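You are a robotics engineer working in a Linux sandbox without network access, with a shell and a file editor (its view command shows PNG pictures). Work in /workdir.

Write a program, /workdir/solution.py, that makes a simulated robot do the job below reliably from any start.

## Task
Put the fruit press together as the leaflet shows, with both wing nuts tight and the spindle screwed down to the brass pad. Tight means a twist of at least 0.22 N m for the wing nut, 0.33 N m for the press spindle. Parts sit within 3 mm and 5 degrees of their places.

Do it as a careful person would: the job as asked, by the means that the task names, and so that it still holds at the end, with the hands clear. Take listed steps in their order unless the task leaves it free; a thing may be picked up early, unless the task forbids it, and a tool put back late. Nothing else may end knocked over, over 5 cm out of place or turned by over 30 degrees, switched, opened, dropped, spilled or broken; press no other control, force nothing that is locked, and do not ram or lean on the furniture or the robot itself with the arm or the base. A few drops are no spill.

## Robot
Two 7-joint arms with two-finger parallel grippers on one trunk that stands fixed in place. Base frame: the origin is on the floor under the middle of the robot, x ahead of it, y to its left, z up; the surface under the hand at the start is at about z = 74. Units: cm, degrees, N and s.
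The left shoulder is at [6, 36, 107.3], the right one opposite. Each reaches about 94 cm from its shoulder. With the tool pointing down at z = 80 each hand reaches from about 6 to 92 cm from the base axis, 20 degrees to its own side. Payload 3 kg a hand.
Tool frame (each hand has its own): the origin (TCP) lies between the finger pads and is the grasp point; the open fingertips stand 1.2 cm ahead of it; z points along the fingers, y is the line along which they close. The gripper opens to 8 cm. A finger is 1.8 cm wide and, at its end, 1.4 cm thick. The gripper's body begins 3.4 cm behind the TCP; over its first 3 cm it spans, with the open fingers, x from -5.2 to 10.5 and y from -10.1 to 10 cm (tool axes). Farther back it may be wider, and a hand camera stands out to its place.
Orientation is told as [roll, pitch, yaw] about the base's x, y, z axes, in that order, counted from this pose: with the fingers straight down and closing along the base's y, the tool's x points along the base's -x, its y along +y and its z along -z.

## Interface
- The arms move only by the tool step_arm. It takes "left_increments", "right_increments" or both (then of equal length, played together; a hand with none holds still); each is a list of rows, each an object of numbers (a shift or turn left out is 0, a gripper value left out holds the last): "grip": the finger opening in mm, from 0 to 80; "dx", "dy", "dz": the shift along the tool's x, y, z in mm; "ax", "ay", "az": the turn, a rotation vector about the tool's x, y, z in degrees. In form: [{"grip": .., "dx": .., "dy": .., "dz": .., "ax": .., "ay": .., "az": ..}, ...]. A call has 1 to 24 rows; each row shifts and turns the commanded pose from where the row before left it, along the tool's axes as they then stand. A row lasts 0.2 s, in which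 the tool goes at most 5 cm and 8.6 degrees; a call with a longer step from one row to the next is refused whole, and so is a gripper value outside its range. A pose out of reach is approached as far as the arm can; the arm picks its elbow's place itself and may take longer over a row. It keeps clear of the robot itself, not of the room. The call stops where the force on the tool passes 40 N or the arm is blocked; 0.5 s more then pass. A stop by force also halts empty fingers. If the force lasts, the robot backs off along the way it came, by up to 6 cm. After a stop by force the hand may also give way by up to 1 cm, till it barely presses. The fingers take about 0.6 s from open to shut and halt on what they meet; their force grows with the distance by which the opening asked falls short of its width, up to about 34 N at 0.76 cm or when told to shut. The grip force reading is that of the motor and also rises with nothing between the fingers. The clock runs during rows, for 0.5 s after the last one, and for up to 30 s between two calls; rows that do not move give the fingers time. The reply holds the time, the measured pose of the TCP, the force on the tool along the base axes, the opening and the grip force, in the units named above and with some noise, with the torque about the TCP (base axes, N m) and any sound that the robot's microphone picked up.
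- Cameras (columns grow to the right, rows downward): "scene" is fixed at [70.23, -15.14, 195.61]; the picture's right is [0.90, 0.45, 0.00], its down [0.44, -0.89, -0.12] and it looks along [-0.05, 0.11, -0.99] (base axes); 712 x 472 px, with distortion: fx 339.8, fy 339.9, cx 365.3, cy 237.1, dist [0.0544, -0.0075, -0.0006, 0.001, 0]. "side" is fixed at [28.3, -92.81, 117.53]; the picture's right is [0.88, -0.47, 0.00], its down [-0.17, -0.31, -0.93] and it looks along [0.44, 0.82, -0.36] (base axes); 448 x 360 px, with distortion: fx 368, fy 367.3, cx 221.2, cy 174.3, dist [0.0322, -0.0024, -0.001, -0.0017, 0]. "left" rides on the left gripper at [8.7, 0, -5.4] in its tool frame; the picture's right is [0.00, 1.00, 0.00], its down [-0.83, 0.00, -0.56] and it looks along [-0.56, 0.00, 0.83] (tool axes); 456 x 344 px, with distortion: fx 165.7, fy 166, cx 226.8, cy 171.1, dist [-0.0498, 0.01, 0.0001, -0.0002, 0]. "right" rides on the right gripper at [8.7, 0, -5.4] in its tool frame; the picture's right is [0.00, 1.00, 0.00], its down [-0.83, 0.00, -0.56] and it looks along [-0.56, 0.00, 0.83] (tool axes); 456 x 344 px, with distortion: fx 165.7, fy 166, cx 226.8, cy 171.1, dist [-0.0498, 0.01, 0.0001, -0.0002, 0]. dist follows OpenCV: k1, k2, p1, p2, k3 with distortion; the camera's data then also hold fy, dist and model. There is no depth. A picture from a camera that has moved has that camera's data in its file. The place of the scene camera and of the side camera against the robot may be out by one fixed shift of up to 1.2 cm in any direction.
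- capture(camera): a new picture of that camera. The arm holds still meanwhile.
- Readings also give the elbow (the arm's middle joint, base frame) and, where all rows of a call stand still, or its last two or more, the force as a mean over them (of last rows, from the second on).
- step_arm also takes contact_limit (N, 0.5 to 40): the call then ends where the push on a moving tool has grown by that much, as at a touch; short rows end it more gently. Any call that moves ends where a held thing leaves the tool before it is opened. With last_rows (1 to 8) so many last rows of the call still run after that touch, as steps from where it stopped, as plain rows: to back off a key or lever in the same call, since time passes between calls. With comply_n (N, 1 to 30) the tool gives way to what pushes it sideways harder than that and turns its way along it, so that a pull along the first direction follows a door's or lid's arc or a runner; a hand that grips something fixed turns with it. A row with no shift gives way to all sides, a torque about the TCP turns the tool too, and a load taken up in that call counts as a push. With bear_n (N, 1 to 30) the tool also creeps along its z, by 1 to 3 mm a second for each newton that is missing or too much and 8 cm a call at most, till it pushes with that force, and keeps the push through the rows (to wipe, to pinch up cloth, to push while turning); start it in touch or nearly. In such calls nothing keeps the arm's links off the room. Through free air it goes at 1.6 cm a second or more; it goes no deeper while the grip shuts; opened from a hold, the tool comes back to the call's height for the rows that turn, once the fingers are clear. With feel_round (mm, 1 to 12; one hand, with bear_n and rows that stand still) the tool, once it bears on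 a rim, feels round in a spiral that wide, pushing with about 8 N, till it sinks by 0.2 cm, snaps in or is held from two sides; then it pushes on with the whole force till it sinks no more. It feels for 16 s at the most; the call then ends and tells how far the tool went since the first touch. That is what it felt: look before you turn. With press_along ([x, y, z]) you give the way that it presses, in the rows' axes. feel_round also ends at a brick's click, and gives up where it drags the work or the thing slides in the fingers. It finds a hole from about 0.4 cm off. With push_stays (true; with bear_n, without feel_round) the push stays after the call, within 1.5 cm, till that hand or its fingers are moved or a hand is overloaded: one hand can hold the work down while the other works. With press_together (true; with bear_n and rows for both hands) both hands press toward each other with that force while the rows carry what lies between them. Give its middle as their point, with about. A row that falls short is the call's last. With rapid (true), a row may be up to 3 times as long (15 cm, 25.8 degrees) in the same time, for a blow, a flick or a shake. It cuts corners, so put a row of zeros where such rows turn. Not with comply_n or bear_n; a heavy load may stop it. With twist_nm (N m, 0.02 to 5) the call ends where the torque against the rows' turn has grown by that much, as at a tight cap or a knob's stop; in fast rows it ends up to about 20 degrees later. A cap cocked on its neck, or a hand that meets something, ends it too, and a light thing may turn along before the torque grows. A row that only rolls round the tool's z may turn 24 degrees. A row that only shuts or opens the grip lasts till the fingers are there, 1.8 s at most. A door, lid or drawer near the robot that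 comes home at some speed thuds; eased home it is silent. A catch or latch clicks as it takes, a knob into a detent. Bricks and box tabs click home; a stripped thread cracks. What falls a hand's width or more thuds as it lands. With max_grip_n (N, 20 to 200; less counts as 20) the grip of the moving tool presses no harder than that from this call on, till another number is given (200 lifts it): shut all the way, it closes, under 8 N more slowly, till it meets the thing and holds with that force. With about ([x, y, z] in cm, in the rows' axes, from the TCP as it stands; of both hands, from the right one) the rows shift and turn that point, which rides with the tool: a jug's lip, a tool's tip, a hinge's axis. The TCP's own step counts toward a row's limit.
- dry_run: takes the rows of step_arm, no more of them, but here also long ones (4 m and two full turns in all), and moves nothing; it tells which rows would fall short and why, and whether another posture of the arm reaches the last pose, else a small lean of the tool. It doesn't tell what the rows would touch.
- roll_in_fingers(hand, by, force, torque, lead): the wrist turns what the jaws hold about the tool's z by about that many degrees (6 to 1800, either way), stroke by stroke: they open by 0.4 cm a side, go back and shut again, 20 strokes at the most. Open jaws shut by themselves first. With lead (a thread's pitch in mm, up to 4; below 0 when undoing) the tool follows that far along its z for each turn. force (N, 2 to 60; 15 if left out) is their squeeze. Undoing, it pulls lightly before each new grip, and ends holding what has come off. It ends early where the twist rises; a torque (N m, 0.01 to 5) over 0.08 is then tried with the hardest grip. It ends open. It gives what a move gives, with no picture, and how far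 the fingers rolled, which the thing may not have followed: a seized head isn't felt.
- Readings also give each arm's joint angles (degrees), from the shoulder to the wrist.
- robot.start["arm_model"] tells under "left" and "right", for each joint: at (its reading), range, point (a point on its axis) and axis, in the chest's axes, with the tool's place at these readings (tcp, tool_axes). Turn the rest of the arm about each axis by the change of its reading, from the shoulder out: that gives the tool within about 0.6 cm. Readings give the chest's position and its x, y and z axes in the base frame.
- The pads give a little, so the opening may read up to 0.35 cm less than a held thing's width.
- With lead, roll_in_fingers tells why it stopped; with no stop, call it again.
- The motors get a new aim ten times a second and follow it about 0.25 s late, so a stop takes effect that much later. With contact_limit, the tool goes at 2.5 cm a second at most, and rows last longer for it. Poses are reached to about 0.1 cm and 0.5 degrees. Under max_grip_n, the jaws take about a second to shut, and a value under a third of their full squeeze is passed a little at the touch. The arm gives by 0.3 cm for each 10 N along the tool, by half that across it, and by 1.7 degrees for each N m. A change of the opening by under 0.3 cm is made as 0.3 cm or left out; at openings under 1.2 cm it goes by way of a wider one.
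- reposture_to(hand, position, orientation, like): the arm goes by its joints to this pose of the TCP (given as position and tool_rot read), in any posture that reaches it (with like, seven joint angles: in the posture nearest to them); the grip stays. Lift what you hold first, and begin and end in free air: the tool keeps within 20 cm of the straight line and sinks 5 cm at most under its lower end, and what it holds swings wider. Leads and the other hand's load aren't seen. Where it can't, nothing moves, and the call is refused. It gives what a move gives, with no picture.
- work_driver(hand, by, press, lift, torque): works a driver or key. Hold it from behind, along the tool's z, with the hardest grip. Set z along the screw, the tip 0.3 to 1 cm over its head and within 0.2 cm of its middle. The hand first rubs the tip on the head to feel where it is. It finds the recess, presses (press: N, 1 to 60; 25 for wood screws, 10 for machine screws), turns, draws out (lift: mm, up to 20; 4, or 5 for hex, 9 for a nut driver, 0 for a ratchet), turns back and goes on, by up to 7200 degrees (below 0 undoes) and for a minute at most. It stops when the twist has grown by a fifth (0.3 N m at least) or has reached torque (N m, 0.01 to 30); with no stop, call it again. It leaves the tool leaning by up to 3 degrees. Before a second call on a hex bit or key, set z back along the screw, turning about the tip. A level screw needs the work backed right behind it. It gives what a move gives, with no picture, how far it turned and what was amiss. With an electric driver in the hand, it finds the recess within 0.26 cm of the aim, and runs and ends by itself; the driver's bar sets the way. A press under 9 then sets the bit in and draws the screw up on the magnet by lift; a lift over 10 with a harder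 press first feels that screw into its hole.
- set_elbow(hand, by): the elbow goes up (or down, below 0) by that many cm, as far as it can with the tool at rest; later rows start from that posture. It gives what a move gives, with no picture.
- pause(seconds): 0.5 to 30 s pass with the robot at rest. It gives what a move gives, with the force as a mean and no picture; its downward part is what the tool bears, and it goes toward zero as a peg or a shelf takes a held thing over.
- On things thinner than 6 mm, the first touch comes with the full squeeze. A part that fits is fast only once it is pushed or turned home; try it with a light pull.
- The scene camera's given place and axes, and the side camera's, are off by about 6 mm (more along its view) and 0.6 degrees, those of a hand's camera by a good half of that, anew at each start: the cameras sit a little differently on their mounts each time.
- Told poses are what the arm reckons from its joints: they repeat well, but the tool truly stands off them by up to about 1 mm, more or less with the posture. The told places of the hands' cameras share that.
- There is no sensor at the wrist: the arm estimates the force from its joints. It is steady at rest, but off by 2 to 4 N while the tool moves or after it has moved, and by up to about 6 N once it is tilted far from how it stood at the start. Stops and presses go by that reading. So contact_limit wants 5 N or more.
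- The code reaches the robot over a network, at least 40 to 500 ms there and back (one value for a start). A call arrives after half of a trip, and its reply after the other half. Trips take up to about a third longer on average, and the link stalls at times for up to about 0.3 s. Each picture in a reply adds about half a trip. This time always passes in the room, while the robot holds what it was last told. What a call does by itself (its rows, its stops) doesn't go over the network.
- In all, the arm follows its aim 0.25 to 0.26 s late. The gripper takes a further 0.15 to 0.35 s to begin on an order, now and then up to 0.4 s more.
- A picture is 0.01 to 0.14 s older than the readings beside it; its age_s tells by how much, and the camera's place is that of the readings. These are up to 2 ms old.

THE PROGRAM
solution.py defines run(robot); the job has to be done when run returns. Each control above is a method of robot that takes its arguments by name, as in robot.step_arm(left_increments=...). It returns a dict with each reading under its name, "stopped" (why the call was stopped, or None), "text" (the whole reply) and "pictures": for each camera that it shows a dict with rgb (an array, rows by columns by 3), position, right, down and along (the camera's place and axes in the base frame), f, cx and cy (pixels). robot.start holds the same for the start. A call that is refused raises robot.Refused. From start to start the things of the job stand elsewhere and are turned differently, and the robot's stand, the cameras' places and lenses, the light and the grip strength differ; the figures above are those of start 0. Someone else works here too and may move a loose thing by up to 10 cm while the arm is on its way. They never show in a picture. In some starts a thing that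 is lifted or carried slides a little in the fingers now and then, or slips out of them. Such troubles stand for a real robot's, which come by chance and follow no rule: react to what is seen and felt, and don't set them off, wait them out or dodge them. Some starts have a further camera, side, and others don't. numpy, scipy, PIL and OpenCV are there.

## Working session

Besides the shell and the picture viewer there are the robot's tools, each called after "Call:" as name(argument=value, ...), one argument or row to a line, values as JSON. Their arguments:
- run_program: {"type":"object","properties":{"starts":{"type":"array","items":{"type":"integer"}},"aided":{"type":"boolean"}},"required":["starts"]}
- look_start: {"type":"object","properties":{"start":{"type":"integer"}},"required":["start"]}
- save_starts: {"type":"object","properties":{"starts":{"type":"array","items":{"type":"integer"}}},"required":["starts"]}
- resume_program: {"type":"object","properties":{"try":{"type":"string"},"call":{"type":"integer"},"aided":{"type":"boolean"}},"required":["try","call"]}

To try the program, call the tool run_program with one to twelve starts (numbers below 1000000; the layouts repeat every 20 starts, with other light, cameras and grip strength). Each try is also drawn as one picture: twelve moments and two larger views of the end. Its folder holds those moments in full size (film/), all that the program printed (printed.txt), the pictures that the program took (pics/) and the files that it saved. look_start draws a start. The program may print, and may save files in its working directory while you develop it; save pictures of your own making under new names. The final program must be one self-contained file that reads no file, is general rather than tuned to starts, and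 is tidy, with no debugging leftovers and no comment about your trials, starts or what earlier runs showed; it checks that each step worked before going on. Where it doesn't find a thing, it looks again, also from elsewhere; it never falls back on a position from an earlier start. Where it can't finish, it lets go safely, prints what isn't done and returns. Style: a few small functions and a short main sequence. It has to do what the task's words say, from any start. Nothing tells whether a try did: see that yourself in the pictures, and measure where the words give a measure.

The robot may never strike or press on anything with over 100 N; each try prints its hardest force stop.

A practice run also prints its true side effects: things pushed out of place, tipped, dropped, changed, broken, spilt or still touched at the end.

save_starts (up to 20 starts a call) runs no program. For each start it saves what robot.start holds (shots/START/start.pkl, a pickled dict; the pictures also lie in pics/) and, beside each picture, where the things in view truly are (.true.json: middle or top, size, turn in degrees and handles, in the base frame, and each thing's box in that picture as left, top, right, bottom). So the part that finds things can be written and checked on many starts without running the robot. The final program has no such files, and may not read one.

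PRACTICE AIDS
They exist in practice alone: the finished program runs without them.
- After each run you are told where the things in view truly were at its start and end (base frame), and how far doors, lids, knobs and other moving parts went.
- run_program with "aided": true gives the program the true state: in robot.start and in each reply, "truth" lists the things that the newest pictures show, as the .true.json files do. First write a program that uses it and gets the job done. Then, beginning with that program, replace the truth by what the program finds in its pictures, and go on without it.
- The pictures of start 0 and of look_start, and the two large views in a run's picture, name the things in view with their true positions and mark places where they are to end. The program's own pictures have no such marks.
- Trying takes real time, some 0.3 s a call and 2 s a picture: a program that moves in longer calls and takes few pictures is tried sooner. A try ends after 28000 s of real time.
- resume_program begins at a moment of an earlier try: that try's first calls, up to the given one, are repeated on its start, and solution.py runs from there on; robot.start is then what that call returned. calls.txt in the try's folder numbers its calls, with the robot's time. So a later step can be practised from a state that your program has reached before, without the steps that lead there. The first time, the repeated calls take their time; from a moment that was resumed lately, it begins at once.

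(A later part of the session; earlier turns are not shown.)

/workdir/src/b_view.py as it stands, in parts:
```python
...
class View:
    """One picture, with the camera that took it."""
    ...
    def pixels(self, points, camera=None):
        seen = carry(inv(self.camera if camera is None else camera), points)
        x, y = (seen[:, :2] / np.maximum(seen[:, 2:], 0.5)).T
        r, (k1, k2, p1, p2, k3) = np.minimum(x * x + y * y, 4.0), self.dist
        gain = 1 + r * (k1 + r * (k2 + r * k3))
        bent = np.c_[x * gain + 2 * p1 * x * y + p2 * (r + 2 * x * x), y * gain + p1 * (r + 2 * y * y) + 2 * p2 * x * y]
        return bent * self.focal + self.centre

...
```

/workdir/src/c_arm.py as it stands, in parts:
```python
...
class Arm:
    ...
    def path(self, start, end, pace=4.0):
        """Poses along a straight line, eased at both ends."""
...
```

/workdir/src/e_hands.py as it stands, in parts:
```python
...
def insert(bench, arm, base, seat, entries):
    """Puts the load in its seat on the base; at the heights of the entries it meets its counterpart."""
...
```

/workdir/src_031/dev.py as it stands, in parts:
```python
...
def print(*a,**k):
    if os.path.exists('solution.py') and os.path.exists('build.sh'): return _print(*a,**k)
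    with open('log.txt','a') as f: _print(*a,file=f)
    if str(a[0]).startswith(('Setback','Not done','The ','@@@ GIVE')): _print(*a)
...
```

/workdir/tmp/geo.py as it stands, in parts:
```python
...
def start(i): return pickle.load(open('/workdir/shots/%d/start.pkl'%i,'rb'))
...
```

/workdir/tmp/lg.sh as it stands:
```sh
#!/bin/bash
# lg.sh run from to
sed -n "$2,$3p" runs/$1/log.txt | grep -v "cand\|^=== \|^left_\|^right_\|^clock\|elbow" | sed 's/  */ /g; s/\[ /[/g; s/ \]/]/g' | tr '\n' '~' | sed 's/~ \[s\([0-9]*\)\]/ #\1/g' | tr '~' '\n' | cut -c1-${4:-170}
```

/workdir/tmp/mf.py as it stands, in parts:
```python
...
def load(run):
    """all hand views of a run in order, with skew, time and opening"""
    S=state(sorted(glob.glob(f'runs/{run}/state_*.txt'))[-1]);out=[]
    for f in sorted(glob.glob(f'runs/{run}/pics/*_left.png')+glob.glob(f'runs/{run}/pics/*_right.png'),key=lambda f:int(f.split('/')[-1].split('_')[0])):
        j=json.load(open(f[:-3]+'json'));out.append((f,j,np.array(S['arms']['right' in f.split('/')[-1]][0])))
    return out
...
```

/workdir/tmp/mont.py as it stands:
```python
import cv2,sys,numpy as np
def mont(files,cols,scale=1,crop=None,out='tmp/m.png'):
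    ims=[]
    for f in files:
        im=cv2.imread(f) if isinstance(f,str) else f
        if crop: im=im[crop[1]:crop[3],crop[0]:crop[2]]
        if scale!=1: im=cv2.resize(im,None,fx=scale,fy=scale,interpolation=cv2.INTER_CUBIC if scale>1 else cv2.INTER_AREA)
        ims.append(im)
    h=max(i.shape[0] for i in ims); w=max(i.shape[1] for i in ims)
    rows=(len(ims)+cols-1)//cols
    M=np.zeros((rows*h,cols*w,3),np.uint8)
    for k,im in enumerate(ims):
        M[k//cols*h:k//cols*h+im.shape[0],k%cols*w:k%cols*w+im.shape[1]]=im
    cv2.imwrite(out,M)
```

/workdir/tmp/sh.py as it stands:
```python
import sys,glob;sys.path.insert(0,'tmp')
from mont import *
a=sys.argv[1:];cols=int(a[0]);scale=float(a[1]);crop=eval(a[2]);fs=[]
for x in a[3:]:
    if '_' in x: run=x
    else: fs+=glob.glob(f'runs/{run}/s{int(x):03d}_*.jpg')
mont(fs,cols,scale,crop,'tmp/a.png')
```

```bash
cd /workdir; n=$(grep -n "seat_hoop" runs/032_start15/log.txt | head -1 | cut -d: -f1); tmp/lg.sh 032_start15 $n $((n+75)) 130 | grep -v "slid?" | head -48
```

```text
##### seat_hoop
spot hoop [60.67 -26.33 74. 0. 0. 0.] 0.95
 sight hoop [-0.18 -0.23 0.01 0. 0. 0.] 0.84
choose hoop 0.01 [64.8 -30.88 75.46 0. 0. 45.] [55.77 -4.89 87.63 0. 0. 76.88]
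 sight hoop [-0.01 -0.07 0.01 0. 0. 0.] 0.85
 sight hoop [-0.02 0.04 -0.01 0. 0. 0.] 0.81
 shut t=600.5 [64.81 -30.88 75.45 -0.2 0.2 44.9] F [0.4 1. 1.3] T [0.09 0.09 -0.01] open 2.1 39.8 
 held [0.03 -0.06 0.01 -0.15 0.08 -0.04] 0.67
 sight ring [-0.1 0.01 -0.07 0. 0. 0.3] 0.82 #045
 held [0.01 -0.03 -0. -0.02 0.09 -0.01] 0.67
 sight ring [-0. 0.01 0.04 0. 0. 0.07] 0.76 #046
 miss [-0. -0.01 -0.04 0. 0.09 -0.11]
 STOP t=615.6 [55.78 -4.9 87.64 -0.2 0.1 77.] F [-0.3 -0.3 -2.5] T [0.15 -0.28 0.] open 2.1 39.4 stopped in row 5 (right hand): th
 lowered, 0.05 left t=615.6 [55.78 -4.9 87.64 -0.2 0.1 77.] F [-0.3 -0.3 -2.5] T [0.15 -0.28 0.] open 2.1 39.4 stopped in row 5 (r
 stands [-0.04 -0.03 0.02 0.12 0.17 0.] 0.86 #047
##### seat_ram
spot ram [60.33 -42.67 74. 0. 0. 0.] 1.0
 sight ram [0.33 0.48 -0.06 0. 0. 0.] 0.92
choose ram 0.51 [60.66 -42.19 84.04 0. 0. 45.] [49.82 -3.61 87.1 0. 0. 47.26]
 sight ram [-0.04 -0.02 0.03 0. 0. 0.] 0.8
 sight ram [0.02 0.04 -0. 0. 0. 0.] 0.91
 shut t=645.5 [60.67 -42.13 84.08 -0.3 -0.1 45.] F [0.7 -0.2 1.8] T [0.07 0.04 0.05] open 3.77 38.8 
 held [0.02 0.02 -0.01 -0.11 0.1 0.] 0.94
 sight ring [-0.1 0.03 -0. 0. 0. 4.93] 0.64 #048
 held [0.02 -0.01 -0.04 -0. 0.3 -0.] 0.83
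 sight ring [-0.28 -0.22 -0.02 0. 0. -2.53] 0.24 #049
Setback with the ram: the ring is not where it was. #050
 held [0.02 0.04 0.02 0.03 0.12 0.] 0.9
 STOP t=671.8 [36. -20. 84.06 -0.3 -0.6 74.9] F [-0.1 -0.7 0.9] T [-0.07 0. 0.05] open 3.77 38.7 stopped in row 6 (right hand): th
 set down, -0.03 left t=671.8 [36. -20. 84.06 -0.3 -0.6 74.9] F [-0.1 -0.7 0.9] T [-0.07 0. 0.05] open 3.77 38.7 stopped in row 6 
##### seat_ram
spot pan [50.13 -3.21 74. 0. 0. 0.] 0.76
 sight pan [0.18 -0.42 -0.08 0. 0. -1.59] 0.51
spot ram [35.99 -19.67 74. 0. 0. 0.] 1.0
 sight ram [-0.18 -0.34 -0.04 0. 0. 0.] 0.92
choose ram 0.51 [36. -20.06 84.06 0. 0. 75.] [49.78 -3.65 86.99 0. 0. 46.59]
 sight ram [-0.03 -0.02 0.01 0. 0. -0.] 0.8
 sight ram [0.04 0.02 -0. 0. 0. -0.] 0.88
 shut t=722.6 [36.03 -20.06 84.05 0. 0. 74.9] F [0.4 -0.6 1.4] T [0.1 -0.02 0.02] open 3.77 38.9 
 held [-0. -0.02 -0.03 -0.18 0.16 0.] 0.92
 sight ring [-0.26 0.2 0.11 0. 0. 3.47] 0.55 #051
 held [0. -0.01 0. -0.01 -0.04 0.] 0.91
 sight ring [-0.66 0.06 0.06 0. 0. -0.85] 0.61 #052
 miss [0.09 0.81 0.24 0.2 -0.21 1.08]
 held [0.02 -0.01 -0. -0.01 0.03 -0.] 0.89
 sight ring [-0.29 0.04 0.01 0. 0. -3.11] 0.56 #053
 miss [0.09 0.71 0.35 0.77 -0.59 3.29]
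 held [-0.11 0. 0.04 0.12 -0.65 0.] 0.86
```

```bash
cd /workdir; python3 tmp/sh.py 4 0.5 "None" 032_start15 47 48 49 50 51 52 53 54
```

```text
(no output)
```

View /workdir/tmp/a.png

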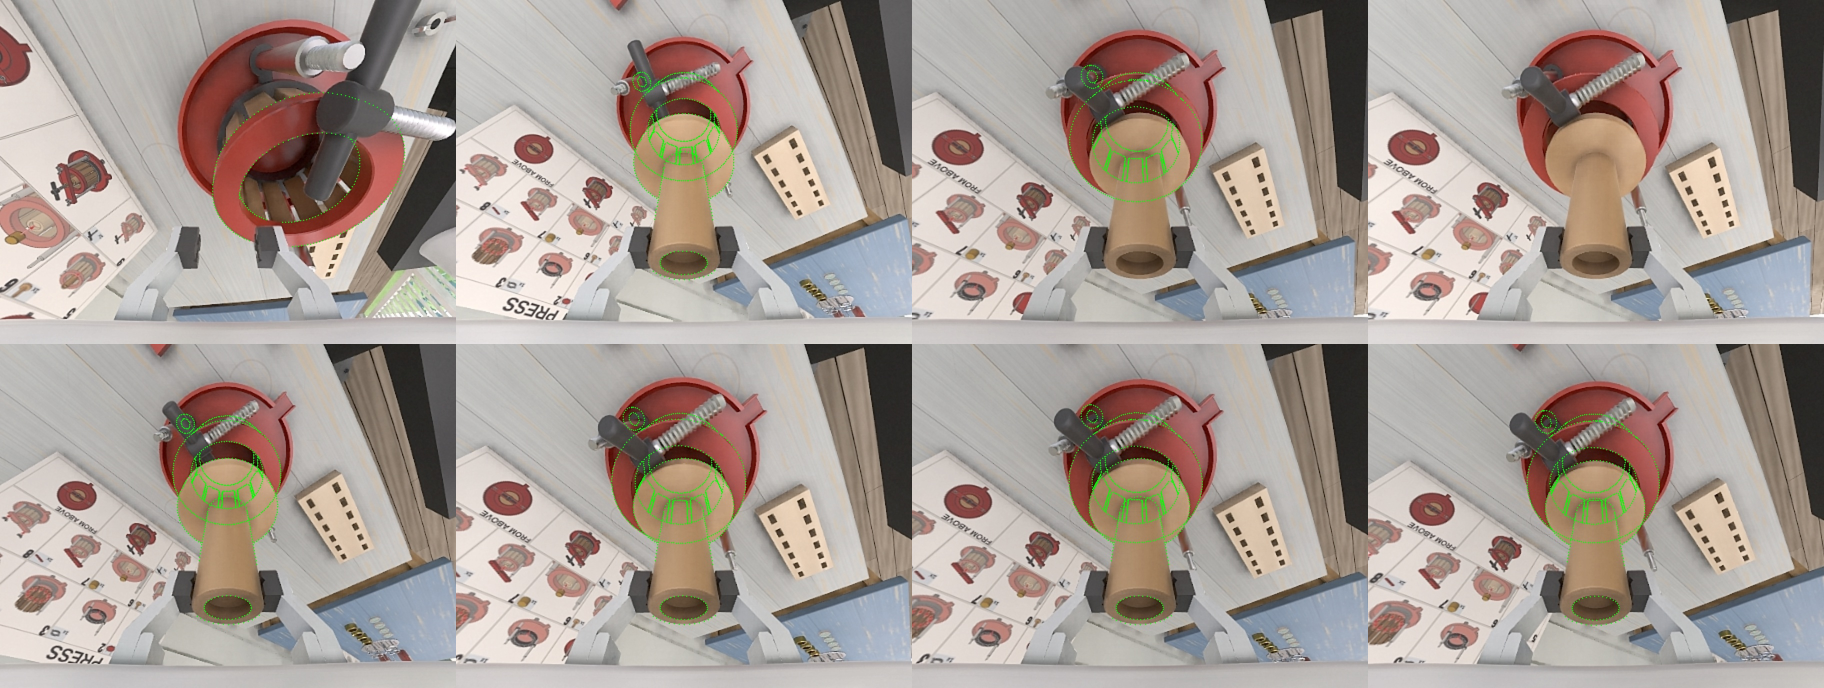

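```bash
cd /workdir; grep -n "^spot\|calibrate" runs/032_start15/log.txt | head -16 | cut -c1-100; python3 - <<'E'
import sys,glob;sys.path.insert(0,'tmp')
from mont import *
fs=sorted(glob.glob('runs/032_start15/pics/*right.png'),key=lambda f:int(f.split('/')[-1].split('_')[0]))
print([f.split('/')[-1][:4] for f in fs[:22]])
mont([fs[k] for k in (4,5,7,10,11,12,13,14)],4,1,None,'tmp/a.png')
E
```

```text
3:spot pan [50.33 -3.67 74.    0.    0.    0.  ] 0.94
4:spot ring [59.   30.67 74.    0.    0.   75.  ] 0.93
5:spot rack [40.33 27.33 74.    0.    0.   85.  ] 0.96
6:spot hoop [ 60.67 -26.67  74.     0.     0.     0.  ] 0.99
7:spot bar [ 44.33 -33.33  74.     0.     0.    85.  ] 0.91
8:spot ram [ 61.   -42.33  74.     0.     0.     0.  ] 0.96
9:spot pad [ 65.67 -51.    74.     0.     0.     0.  ] 0.81
10:spot spindle [ 28.33  69.33  74.     0.     0.   -90.  ] 0.64
11:spot block [ 36.   -45.67  74.     0.     0.     0.  ] 0.95
12:spot leaflet [73. -9. 74.  0.  0.  6.] 0.6
13:spot nut [ 32.   -12.33  74.     0.     0.     0.  ] 1.1
14:spot nut [ 44.33 -55.33  74.     0.     0.    55.  ] 1.03
15:##### calibrate
17:spot bar [ 44. -33.  74.   0.   0.  85.] 0.93
19:calibrate [ 43.78 -32.87  73.95   0.     0.    83.61] 0.9288659793814433 [-0.05 -0.17  0.05  0.37
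20:##### calibrate
['000_', '006_', '009_', '013_', '016_', '035_', '038_', '042_', '045_', '049_', '081_', '086_', '501_', '506_', '509_', '516_', '519_', '527_', '532_', '537_', '540_', '548_']
```

View /workdir/tmp/a.png

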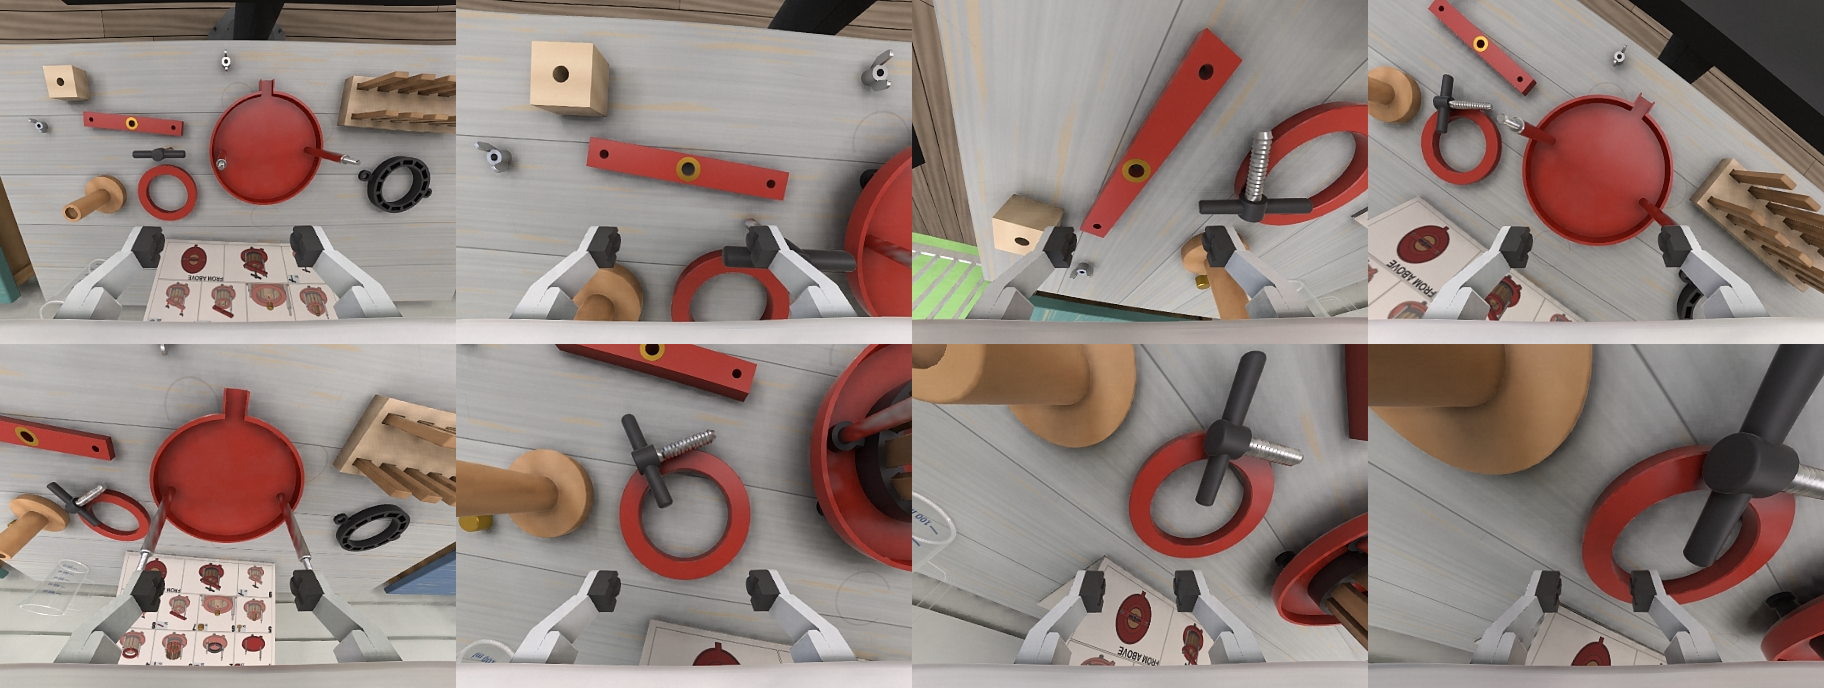

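```bash
cd /workdir; cat > tmp/v1.py <<'E'
from sl import *
ims=[]
for s in range(20):
    st=pickle.load(open(f'shots/{s}/start.pkl','rb'));v=View(st['pictures']['scene'])
    X,Y=np.meshgrid(np.arange(92,24,-.2),np.arange(2,-66,-.2),indexing='ij')
    uv=v.pixels(np.c_[X.ravel(),Y.ravel(),75+0*X.ravel()]).reshape(*X.shape,2).astype(np.float32)
    im=cv2.remap(v.rgb,uv[...,0],uv[...,1],cv2.INTER_CUBIC);im=np.clip(255*(np.clip(im,0,255)/np.percentile(im,97))**.8,0,255).astype(np.uint8)[:,:,::-1].copy()
    cv2.putText(im,str(s),(4,22),0,.8,(255,0,0),2);ims.append(im)
mont(ims,5,1,None,'tmp/a.png')
E
python3 tmp/v1.py; for r in runs/03[12]_* runs/02[4-9]_* runs/030*; do f=$r/log.txt; [ -f $f ] || f=$r/printed.txt; echo "$(( ${r##*start} % 20 )) $(grep -m1 'spot spindle' $f | tr -s ' ')"; done | sort -n | uniq | awk '!s[$1]++' | cut -c1-80
```

```text
0 spot spindle [ 57.67 -46.33 74. 0. 0. 120. ] 0.85
1 
2 spot spindle [ 34.33 -48.67 74. 0. 0. 125. ] 0.91
3 
4 
5 
7 
8 
9 spot spindle [ 45.33 -46. 74. 0. 0. 0. ] 0.78
10 
11 
12 spot spindle [ 59.33 -52.67 74. 0. 0. -170. ] 0.93
13 spot spindle [ 64.33 -49.67 74. 0. 0. 145. ] 0.92
14 spot spindle [ 72.67 -69.67 74. 0. 0. 90. ] 0.66
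15 spot spindle [ 28.33 69.33 74. 0. 0. -90. ] 0.64
```

View /workdir/tmp/a.png

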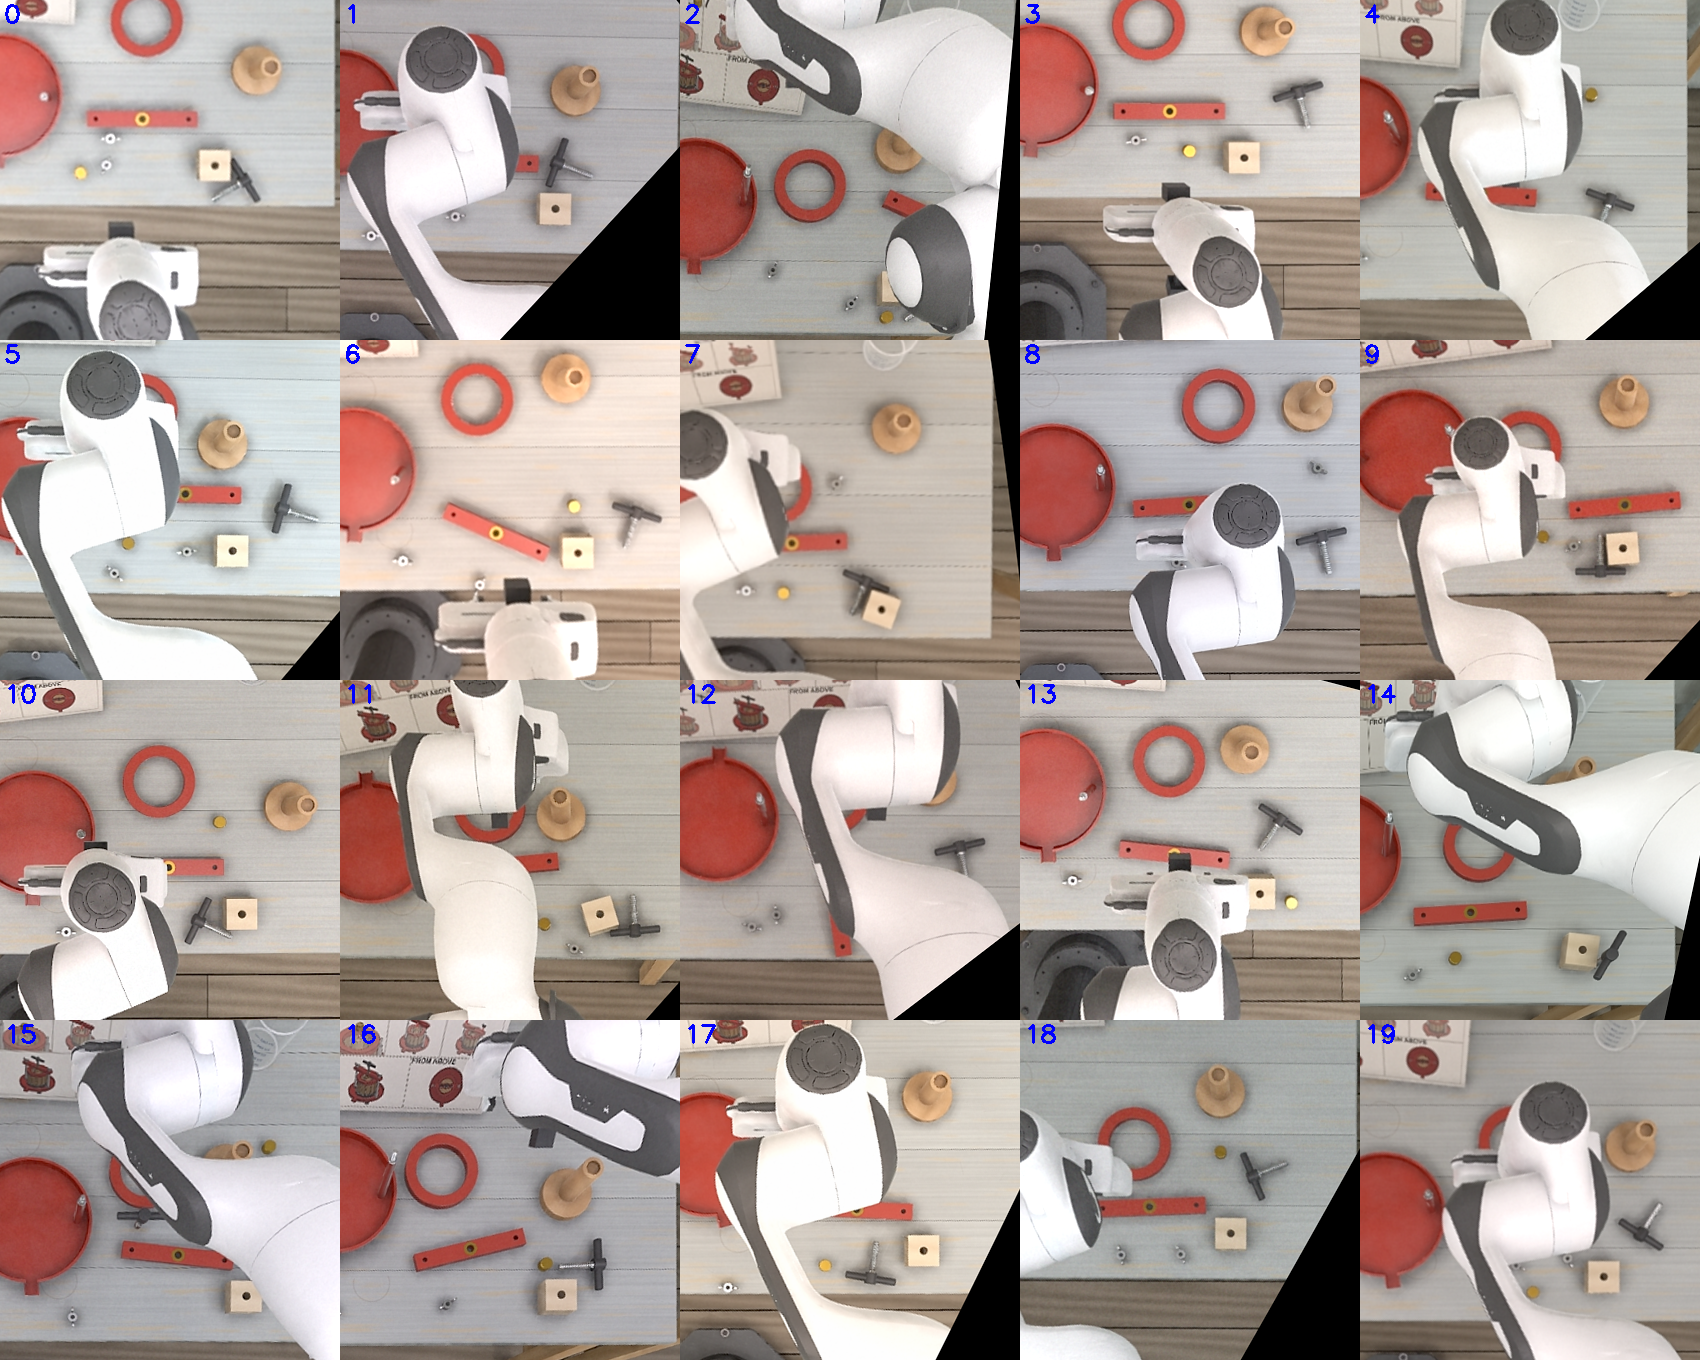

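```bash
cd /workdir; n=$(grep -n "stand_spindle" runs/032_start12/log.txt | head -1 | cut -d: -f1); tmp/lg.sh 032_start12 $n $((n+85)) 150 | grep -v "^right_\|^stopped in\|^chest" | head -34; grep "right_joint\|right_tool\|right_pos\|right_elbow" runs/032_start12/log.txt | head -8;  grep "right_joint\|right_tool\|right_pos\|^right [^_]" runs/032_start14/log.txt | head -8 | cut -c1-200
```

```text
##### stand_spindle
spot block [45.67 -45.33 74. 0. 0. 0.] 0.97
 sight block [-0.15 -0.21 -0.06 0. 0. -0.02] 1.0
spot spindle [59.33 -53.33 74. 0. 0. -165.] 0.94
 sight spindle [0.02 -0.74 0. -1.54 -0.08 1.59] 0.82
choose spindle 0.75 [54.84 -53.88 75.47 1.73 4.89 13.76] [48.94 -28.61 75.46 0. 4.8 30.]
 sight spindle [-0.03 -0.12 0.01 -0.51 0.02 -2.41] 0.75
 sight spindle [-0.04 0.09 0.05 0.55 0.01 1.28] 0.77
 shut t=1229.6 [54.93 -53.79 75.37 0.5 4.6 13.6] F [1.3 -0.2 1.5] T [0.04 0.21 -0.19] open 1.29 22.2 
 held [-0.05 -0.02 0.01 0. 0.08 0.03] 0.44
 slid? [-0.34 0.01 0.94 -0. 17.91 -0.17] 0.57 False
 STOP t=1240.2 [48.97 -28.6 75.37 -0.1 4.5 30.] F [1.4 -0.9 2.2] T [0.1 0.19 -0.16] open 1.29 22.0 stopped in row 6 (right hand): the force on the too
 set down, -0.06 left t=1240.2 [48.97 -28.6 75.37 -0.1 4.5 30.] F [1.4 -0.9 2.2] T [0.1 0.19 -0.16] open 1.29 22.0 stopped in row 6 (right hand): the 
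spot spindle [52.48 -26.04 74. 0. 0. -150.] 0.98
 sight spindle [0. 0.46 0.02 0.6 -0.04 -0.94] 0.81
choose spindle 1.19 [50.36 -27.73 75.6 1.05 -20.04 -149.85] [46. -45.26 79.43 -0. 64.8 29.98]
 sight spindle [-0.02 0.09 0.05 1.39 0.01 -6.85] 0.79
 sight spindle [0.05 -0.24 -0.04 -1.76 -0.23 1.46] 0.76
 STOP t=1263.1 [50.24 -27.55 75.79 6.9 -20.1 -152.5] F [0.8 -0.7 1.3] T [0.2 -0.02 -0.03] open 2.89 0.1 stopped in row 3 (right hand): the force on th
 shut t=1264.4 [50.25 -27.54 75.8 6.9 -20.1 -152.5] F [0.8 -0.4 1.5] T [0.12 -0.05 -0.06] open 1.31 21.9 
 sight block [0.07 0.03 0.05 0. 0. 0.36] 0.79
 held [0.06 -0.05 0.02 0.01 -0.08 -0.11] 0.36
 slid? [-0.02 -0.04 -0.04 -0.05 -2.53 -0.32] 0.35 False #067
 held [-0.01 -0.02 -0.03 0.01 -0. -0.04] 0.36
 slid? [-0.03 -0.03 -0.07 0.02 -1.13 -0.06] 0.39 False #068
 miss [0.04 -0.04 -0.04 -0.11 -0.09 -0.23]
 held [-0.03 0.02 -0. 0.01 -0.01 0.03] 0.34
 slid? [-0.26 0.02 0.1 0.02 -0.2 -0.02] 0.38 False
 STOP t=1288.6 [46.25 -45.07 79.31 0. 64.7 29.9] F [2.3 -0.4 -0.2] T [0.18 -0.01 -0.28] open 1.3 22.0 stopped in row 9 (right hand): the force on the 
 lowered, -0.16 left t=1288.6 [46.25 -45.07 79.31 0. 64.7 29.9] F [2.3 -0.4 -0.2] T [0.18 -0.01 -0.28] open 1.3 22.0 stopped in row 9 (right hand): th
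 stands [0.13 0.05 -0.2 0.21 -0.63 5.25] 0.89 #069
##### fasten_spindle
choose spindle 0.1 [45.58 -45.51 82.49 0. 0. 120.34] [63.42 -5.27 98.38 0. 0. 88.16]
 sight block [0.07 -0.04 0. 0. 0. 5.41] 0.64
right_position: [62.73, -2.57, 100.14]
right_tool_rot: [-1.4, -2.0, 23.5]
right_joint angles: [53.2, 23.7, -25.5, 99.7, 10.0, 57.2, 1.0]
right_elbow: [20.51, -22.5, 133.2]
right_position: [62.14, -2.0, 99.74]
right_tool_rot: [-0.8, -1.5, -16.6]
right_joint angles: [57.2, 25.1, -29.5, 99.0, 12.2, 58.9, 40.4]
right_elbow: [20.21, -21.51, 132.9]
right_position: [22.65, -57.21, 90.15]
right_tool_rot: [-1.3, 3.4, 93.5]
right_joint angles: [-106.4, -87.4, 80.7, 174.0, 82.5, 85.3, -194.1]
right hand out of reach,  [16.14  0.3  -4.29 -1.1  -6.3  20.35]
right_position: [22.47, -57.2, 93.42]
right_tool_rot: [-2.0, 2.2, 69.2]
right_joint angles: [-109.4, -93.1, 73.5, 172.3, 75.7, 92.7, -171.0]
right joints allow a tur [ -18.9     6.61    0.57    3.55   -2.48 -165.28]
```

```bash
cd /workdir && ls && wc -l src/*.py && cat build.sh && cat src/a_geom.py
```

```text
__pycache__
build.sh
pics
runs
shots
solution.py
src
src_025
src_031
start0
tmp
  271 src/a_geom.py
  137 src/b_view.py
  107 src/b_wplan.py
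   68 src/b_xcloud.py
  137 src/c_arm.py
  362 src/d_bench.py
   53 src/dev.py
  318 src/e_hands.py
   91 src/f_screw.py
  192 src/g_job.py
 1736 total
#!/bin/bash
# usage: build.sh [state] exp.py
cd /workdir; cat src/[a-g]_*.py src/dev.py "$@" > solution.py; python3 -m py_compile solution.py
import collections
import contextlib
import copy
import functools
import heapq
import itertools

import cv2
import numpy as np
from scipy.ndimage import map_coordinates
from scipy.spatial import cKDTree
from scipy.spatial.transform import Rotation


# ---------------------------------------------------------------- poses (cm, degrees)

def frame(at=(0, 0, 0), yaw=0.0, pitch=0.0, roll=0.0):
    pose = np.eye(4)
    pose[:3, :3] = Rotation.from_euler("xyz", [roll, pitch, yaw], degrees=True).as_matrix()
    pose[:3, 3] = at
    return pose


def shift(x=0.0, y=0.0, z=0.0):
    pose = np.eye(4)
    pose[:3, 3] = x, y, z
    return pose


def nudge(six):
    """The pose that a shift and a rotation vector describe."""
    pose = shift(*six[:3])
    pose[:3, :3] = cv2.Rodrigues(np.radians(np.array(six[3:6], float)))[0]
    return pose


def up(pose, height):
    return shift(z=height) @ pose


def offset(a, b):
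    """Shift and rotation vector from pose a to pose b, in the axes of a."""
    step = inv(a) @ b
    return np.r_[step[:3, 3], Rotation.from_matrix(step[:3, :3]).as_rotvec(degrees=True)]


def carry(pose, points):
    return np.asarray(points, float) @ pose[:3, :3].T + pose[:3, 3]


def heading(pose):
    return np.degrees(np.arctan2(pose[1, 0] - pose[0, 1], pose[0, 0] + pose[1, 1]))


def lean(pose):
    return np.degrees(np.arccos(np.clip(pose[2, 2], -1, 1)))


def level(pose):
    return frame(pose[:3, 3], heading(pose))


def apart(a, b):
    return norm(a[:3, 3] - b[:3, 3])


def wrap(angle, period=360.0):
    return (angle + period / 2) % period - period / 2


def polar(radius, angle, z=0.0):
    return np.array([radius * np.cos(np.radians(angle)), radius * np.sin(np.radians(angle)), z])


inv, norm = np.linalg.inv, np.linalg.norm
DOWN = np.diag([-1.0, 1.0, -1.0, 1.0])


def tool(at, yaw=0.0, pitch=0.0):
    """A hand that points down; a positive pitch raises its camera."""
    return frame(at, yaw, pitch) @ DOWN


# ---------------------------------------------------------------- solids

def line(a, b, gap=0.3):
    """Points and directions along a straight edge, clear of its ends."""
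    length = norm(np.subtract(b, a))
    trim = min(0.25, 0.3 * length) / length
    along = np.linspace(trim, 1 - trim, max(3, int(length / gap)))[:, None]
    return np.hstack([a + along * np.subtract(b, a), np.subtract(b, a) / length + 0 * along])


def circle(radius, at=(0, 0, 0), gap=0.3):
    angle = np.linspace(0, 2 * np.pi, max(20, int(2 * np.pi * radius / gap)), endpoint=False)
    c, s = np.cos(angle), np.sin(angle)
    return np.c_[at + radius * np.c_[c, s, 0 * c], -s, c, 0 * c]


def rectangle(x, y, pose):
    corners = carry(pose, np.array([(-1, -1, 0), (1, -1, 0), (1, 1, 0), (-1, 1, 0)]) * [x / 2, y / 2, 0])
    return np.vstack([line(corners[k - 1], corners[k]) for k in range(4)])


def slab(start, way, half):
    """Where rays enter and leave the layers between -half and half."""
    way = np.where(abs(way) < 1e-9, 1e-9, way)
    a, b = (-half - start) / way, (half - start) / way
    return np.minimum(a, b), np.maximum(a, b)


def outside(excess):
    return norm(np.maximum(excess, 0), axis=1) + np.minimum(excess.max(1), 0)


class Box:
    def __init__(self, x, y, z, pose=np.eye(4)):
        spans = np.sort(np.array([s if np.ndim(s) else (-s / 2, s / 2) for s in (x, y, z)], float))
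        self.pose = pose @ shift(*spans.mean(1))
        self.back = inv(self.pose)
        self.half = np.diff(spans)[:, 0] / 2

    def skin(self):
        axes = [np.linspace(-h, h, 2 + int(2 * h / 0.9)) for h in self.half]
        grid = np.stack(np.meshgrid(*axes), -1).reshape(-1, 3)
        return grid[(abs(grid) > self.half - 1e-6).any(1)]

    def distance(self, points):
        return outside(abs(points) - self.half)

    def hides(self, points, eye, grow):
        enter, leave = slab(points, eye - points, self.half + grow)
        return np.maximum(enter.max(1), 0) < np.minimum(leave.min(1), 1)

    def outline(self, eye):
        edges = [np.zeros((0, 6))]
        for k, a, b in itertools.product(range(3), (-1, 1), (-1, 1)):
            i, j = (k + 1) % 3, (k + 2) % 3
            if (a * eye[i] > self.half[i]) != (b * eye[j] > self.half[j]):
                ends = np.tile(self.half, (2, 1))
                ends[:, i], ends[:, j], ends[0, k] = a * self.half[i], b * self.half[j], -self.half[k]
                edges.append(line(*ends))
        return np.vstack(edges)


class Tube:
    def __init__(self, radius, z, bore=0.0, pose=np.eye(4)):
        self.pose = pose @ shift(z=np.mean(z))
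        self.back = inv(self.pose)
        self.radius, self.bore, self.half = radius, bore, (z[1] - z[0]) / 2

    def skin(self):
        levels = np.linspace(-self.half, self.half, 2 + int(2 * self.half / 0.9))
        return np.vstack([circle(r, (0, 0, z), 0.9)[:, :3] for z in levels for r in {self.radius, self.bore or self.radius}])

    def distance(self, points):
        r = norm(points[:, :2], axis=1)
        radial = np.maximum(r - self.radius, self.bore - r) if self.bore else r - self.radius
        return outside(np.c_[radial, abs(points[:, 2]) - self.half])

    def hides(self, points, eye, grow):
        way = eye - points
        a = (way[:, :2] ** 2).sum(1) + 1e-12
        middle = -(points[:, :2] * way[:, :2]).sum(1) / a
        miss = ((points[:, :2] + middle[:, None] * way[:, :2]) ** 2).sum(1)
        outer, inner = (np.sqrt(np.maximum(max(r, 0) ** 2 - miss, 0) / a) for r in (self.radius + grow, self.bore - grow))
        enter, leave = slab(points[:, 2], way[:, 2], self.half + grow)
        enter, leave = np.maximum(np.maximum(enter, 0), middle - outer), np.minimum(np.minimum(leave, 1), middle + outer)
        return (enter < leave) & ~((enter > middle - inner) & (leave < middle + inner))

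    def outline(self, eye):
        edges = [np.zeros((0, 6))]
        for end, (radius, side) in itertools.product((-1, 1), ((self.radius, 1), (self.bore, -1))):
            if radius:
                rim = circle(radius, (0, 0, end * self.half))
                wall_seen = side * ((eye - rim[:, :3])[:, :2] * rim[:, :2]).sum(1) > 0
                edges.append(rim[wall_seen != (end * eye[2] > self.half)])
        if norm(eye[:2]) > self.radius:
            for side in (-1, 1):
                angle = np.degrees(np.arctan2(eye[1], eye[0]) + side * np.arccos(self.radius / norm(eye[:2])))
                edges.append(line(polar(self.radius, angle, -self.half), polar(self.radius, angle, self.half)))
        return np.vstack(edges)


class Shape:
    """Solids, and the rims of the dark holes in their upper faces."""

    def __init__(self, solids, holes=(), drawn=None):
        self.solids, self.drawn = solids, solids[:drawn]
        self.holes = np.vstack([np.zeros((0, 6)), *holes])
        self.skin = np.vstack([carry(s.pose, s.skin()) for s in solids])
        self.low, self.high = self.skin.min(0), self.skin.max(0)
        self.middle = (self.low + self.high) / 2

    def distance(self, points):
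        return np.min([s.distance(carry(s.back, points)) for s in self.solids], axis=0)

    def hides(self, points, eye, grow):
        return np.any([s.hides(carry(s.back, points), carry(s.back, eye), grow) for s in self.solids], axis=0)

    def edges(self, eye):
        """The edges seen from an eye: rows of point, direction and a flag for the rim of a hole."""
        facing = eye[2] - self.holes[:, 2] > 0.15 * norm(eye - self.holes[:, :3], axis=1)
        rows = [np.c_[self.holes, np.ones(len(self.holes))][facing]]
        for solid in self.drawn:
            edge = solid.outline(carry(solid.back, eye))
            rows.append(np.c_[carry(solid.pose, edge[:, :3]), edge[:, 3:] @ solid.pose[:3, :3].T, np.zeros(len(edge))])
        rows = np.vstack(rows)
        return rows[~self.hides(rows[:, :3], eye, -0.02)]


class Backdrop(Shape):
    """A thing that also blots out the edges in front of it, being of the same colour."""

    def hides(self, points, eye, grow):
        return super().hides(3 * points - 2 * eye, eye, grow)


def joined(parts):
    """One shape from several (shape, pose) pairs."""
    solids, holes = [], []
    for shape, pose in parts:
        holes.append(np.c_[carry(pose, shape.holes[:, :3]), shape.holes[:, 3:] @ pose[:3, :3].T])
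        for solid in map(copy.copy, shape.drawn):
            solid.pose, solid.back = pose @ solid.pose, inv(pose @ solid.pose)
            solids.append(solid)
    return Shape(solids, holes)


# ---------------------------------------------------------------- the parts, each with its origin under its middle

TABLE = 74.0
ROD, FLOOR, SHOULDER, ROD_TOP = 9.2, 3.0, 15.2, 17.8
RODS = [shift(x=side * ROD) for side in (1, -1)]
SOCKETS = [frame(polar(6.0, angle, 0.4), angle - 90) for angle in range(15, 360, 30)]
SLOTS = [shift(4.6 * (k - 2.5), row, 0.6) for row in (3, -3) for k in range(6)]
ACROSS = frame(roll=90)

PAN = Shape([Tube(11.97, (2.5, 4.38), 11.5)]
            + [Tube(0.7, (FLOOR + 3, SHOULDER), pose=rod) for rod in RODS]
            + [Tube(0.4, (SHOULDER, ROD_TOP), pose=rod) for rod in RODS]
            + [Tube(0.7, (FLOOR, FLOOR + 3), pose=rod) for rod in RODS] + [Tube(11.5, (2.4, FLOOR))], drawn=5)
RIM, POSTS = Shape(PAN.solids[:1]), Shape(PAN.solids[1:5])
TIPS = Shape([Tube(0.76, (SHOULDER - 0.11, SHOULDER - 0.1), pose=rod) for rod in RODS] + PAN.solids[3:5], drawn=2)
RING = Shape([Tube(7.24, (0, 2.0), 5.08)] + [Tube(1.4, (0, 0.8), 0.8, rod) for rod in RODS],
             [rectangle(2.48, 1.08, socket @ shift(z=1.6)) for socket in SOCKETS])
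RACK = Shape([Box(27.85, 9.93, (0, 2.6))], [rectangle(2.65, 1.25, slot @ shift(z=2.0)) for slot in SLOTS])
STAVE = Shape([Box(2.32, 0.98, (0, 9.96))])
HOOP = Shape([Tube(7.14, (0, 1.43), 5.05)])
RAM = Shape([Tube(4.81, (0, 1.78)), Tube(1.9, (1.8, 10.8))], [circle(1.24, (0, 0, 10.8), 0.2)])
PAD = Shape([Tube(1.18, (0, 1.52))])
BAR = Shape([Box(22.0, 3.2, (0, 1.6))],
            [circle(0.7, (0, 0, 1.6), 0.15)] + [circle(0.47, (side * ROD, 0, 1.6)) for side in (1, -1)])
NUT = Shape([Tube(0.88, (0, 1.2))] + [Tube(0.63, (-0.17, 0.17), pose=shift(side * 1.44, 0, 1.39) @ ACROSS) for side in (1, -1)],
            [circle(0.41, (0, 0, 1.2))])
BLOCK = Shape([Box(6.0, 6.0, (0, 3.6))], [circle(0.8, (0, 0, 3.6), 0.15)])
SPINDLE = Shape([Tube(0.72, (-4.93, 4.93), pose=shift(z=7.55) @ ACROSS), Tube(1.19, (6.5, 8.57)), Tube(0.66, (0.6, 6.5)),
                 Tube(0.5, (0, 0.6))])
LYING = frame((7.52, 0, 0.59), pitch=-84.8)
LEAFLET = Shape([Box((0, 1), 42, (0, 33), frame(pitch=28)), Box((0, 16), 42, (0, 0.5))])

PALM = Shape([Box(4.4, 20.4, (-7, -3.4)), Box(6.4, 20.4, (-11.5, -7)), Box((-5.2, -2), 3.2, (-8.6, -4.2)),
              Box((7.8, 11.3), 2.8, (-8.2, -4.2)), Box((2, 8), 1.2, (-9.5, -6.5)), Tube(4.5, (-22, -11.5)),
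              Box((-2, 7), (-9, 0), (-16, -11.5)), Tube(5.5, (-29, -22))])


@functools.lru_cache
def fingers(opening):
    layers = ((1.8, 0, 1.4, -0.7, 1.2), (2.1, 0.6, 2.2, -1.9, -0.7), (2.1, 0.6, 2.7, -3.5, -1.9))
    return Shape([Box(width, (side * (opening / 2 + inner), side * (opening / 2 + outer)), (back, front))
                  for side in (1, -1) for width, inner, outer, back, front in layers])
```

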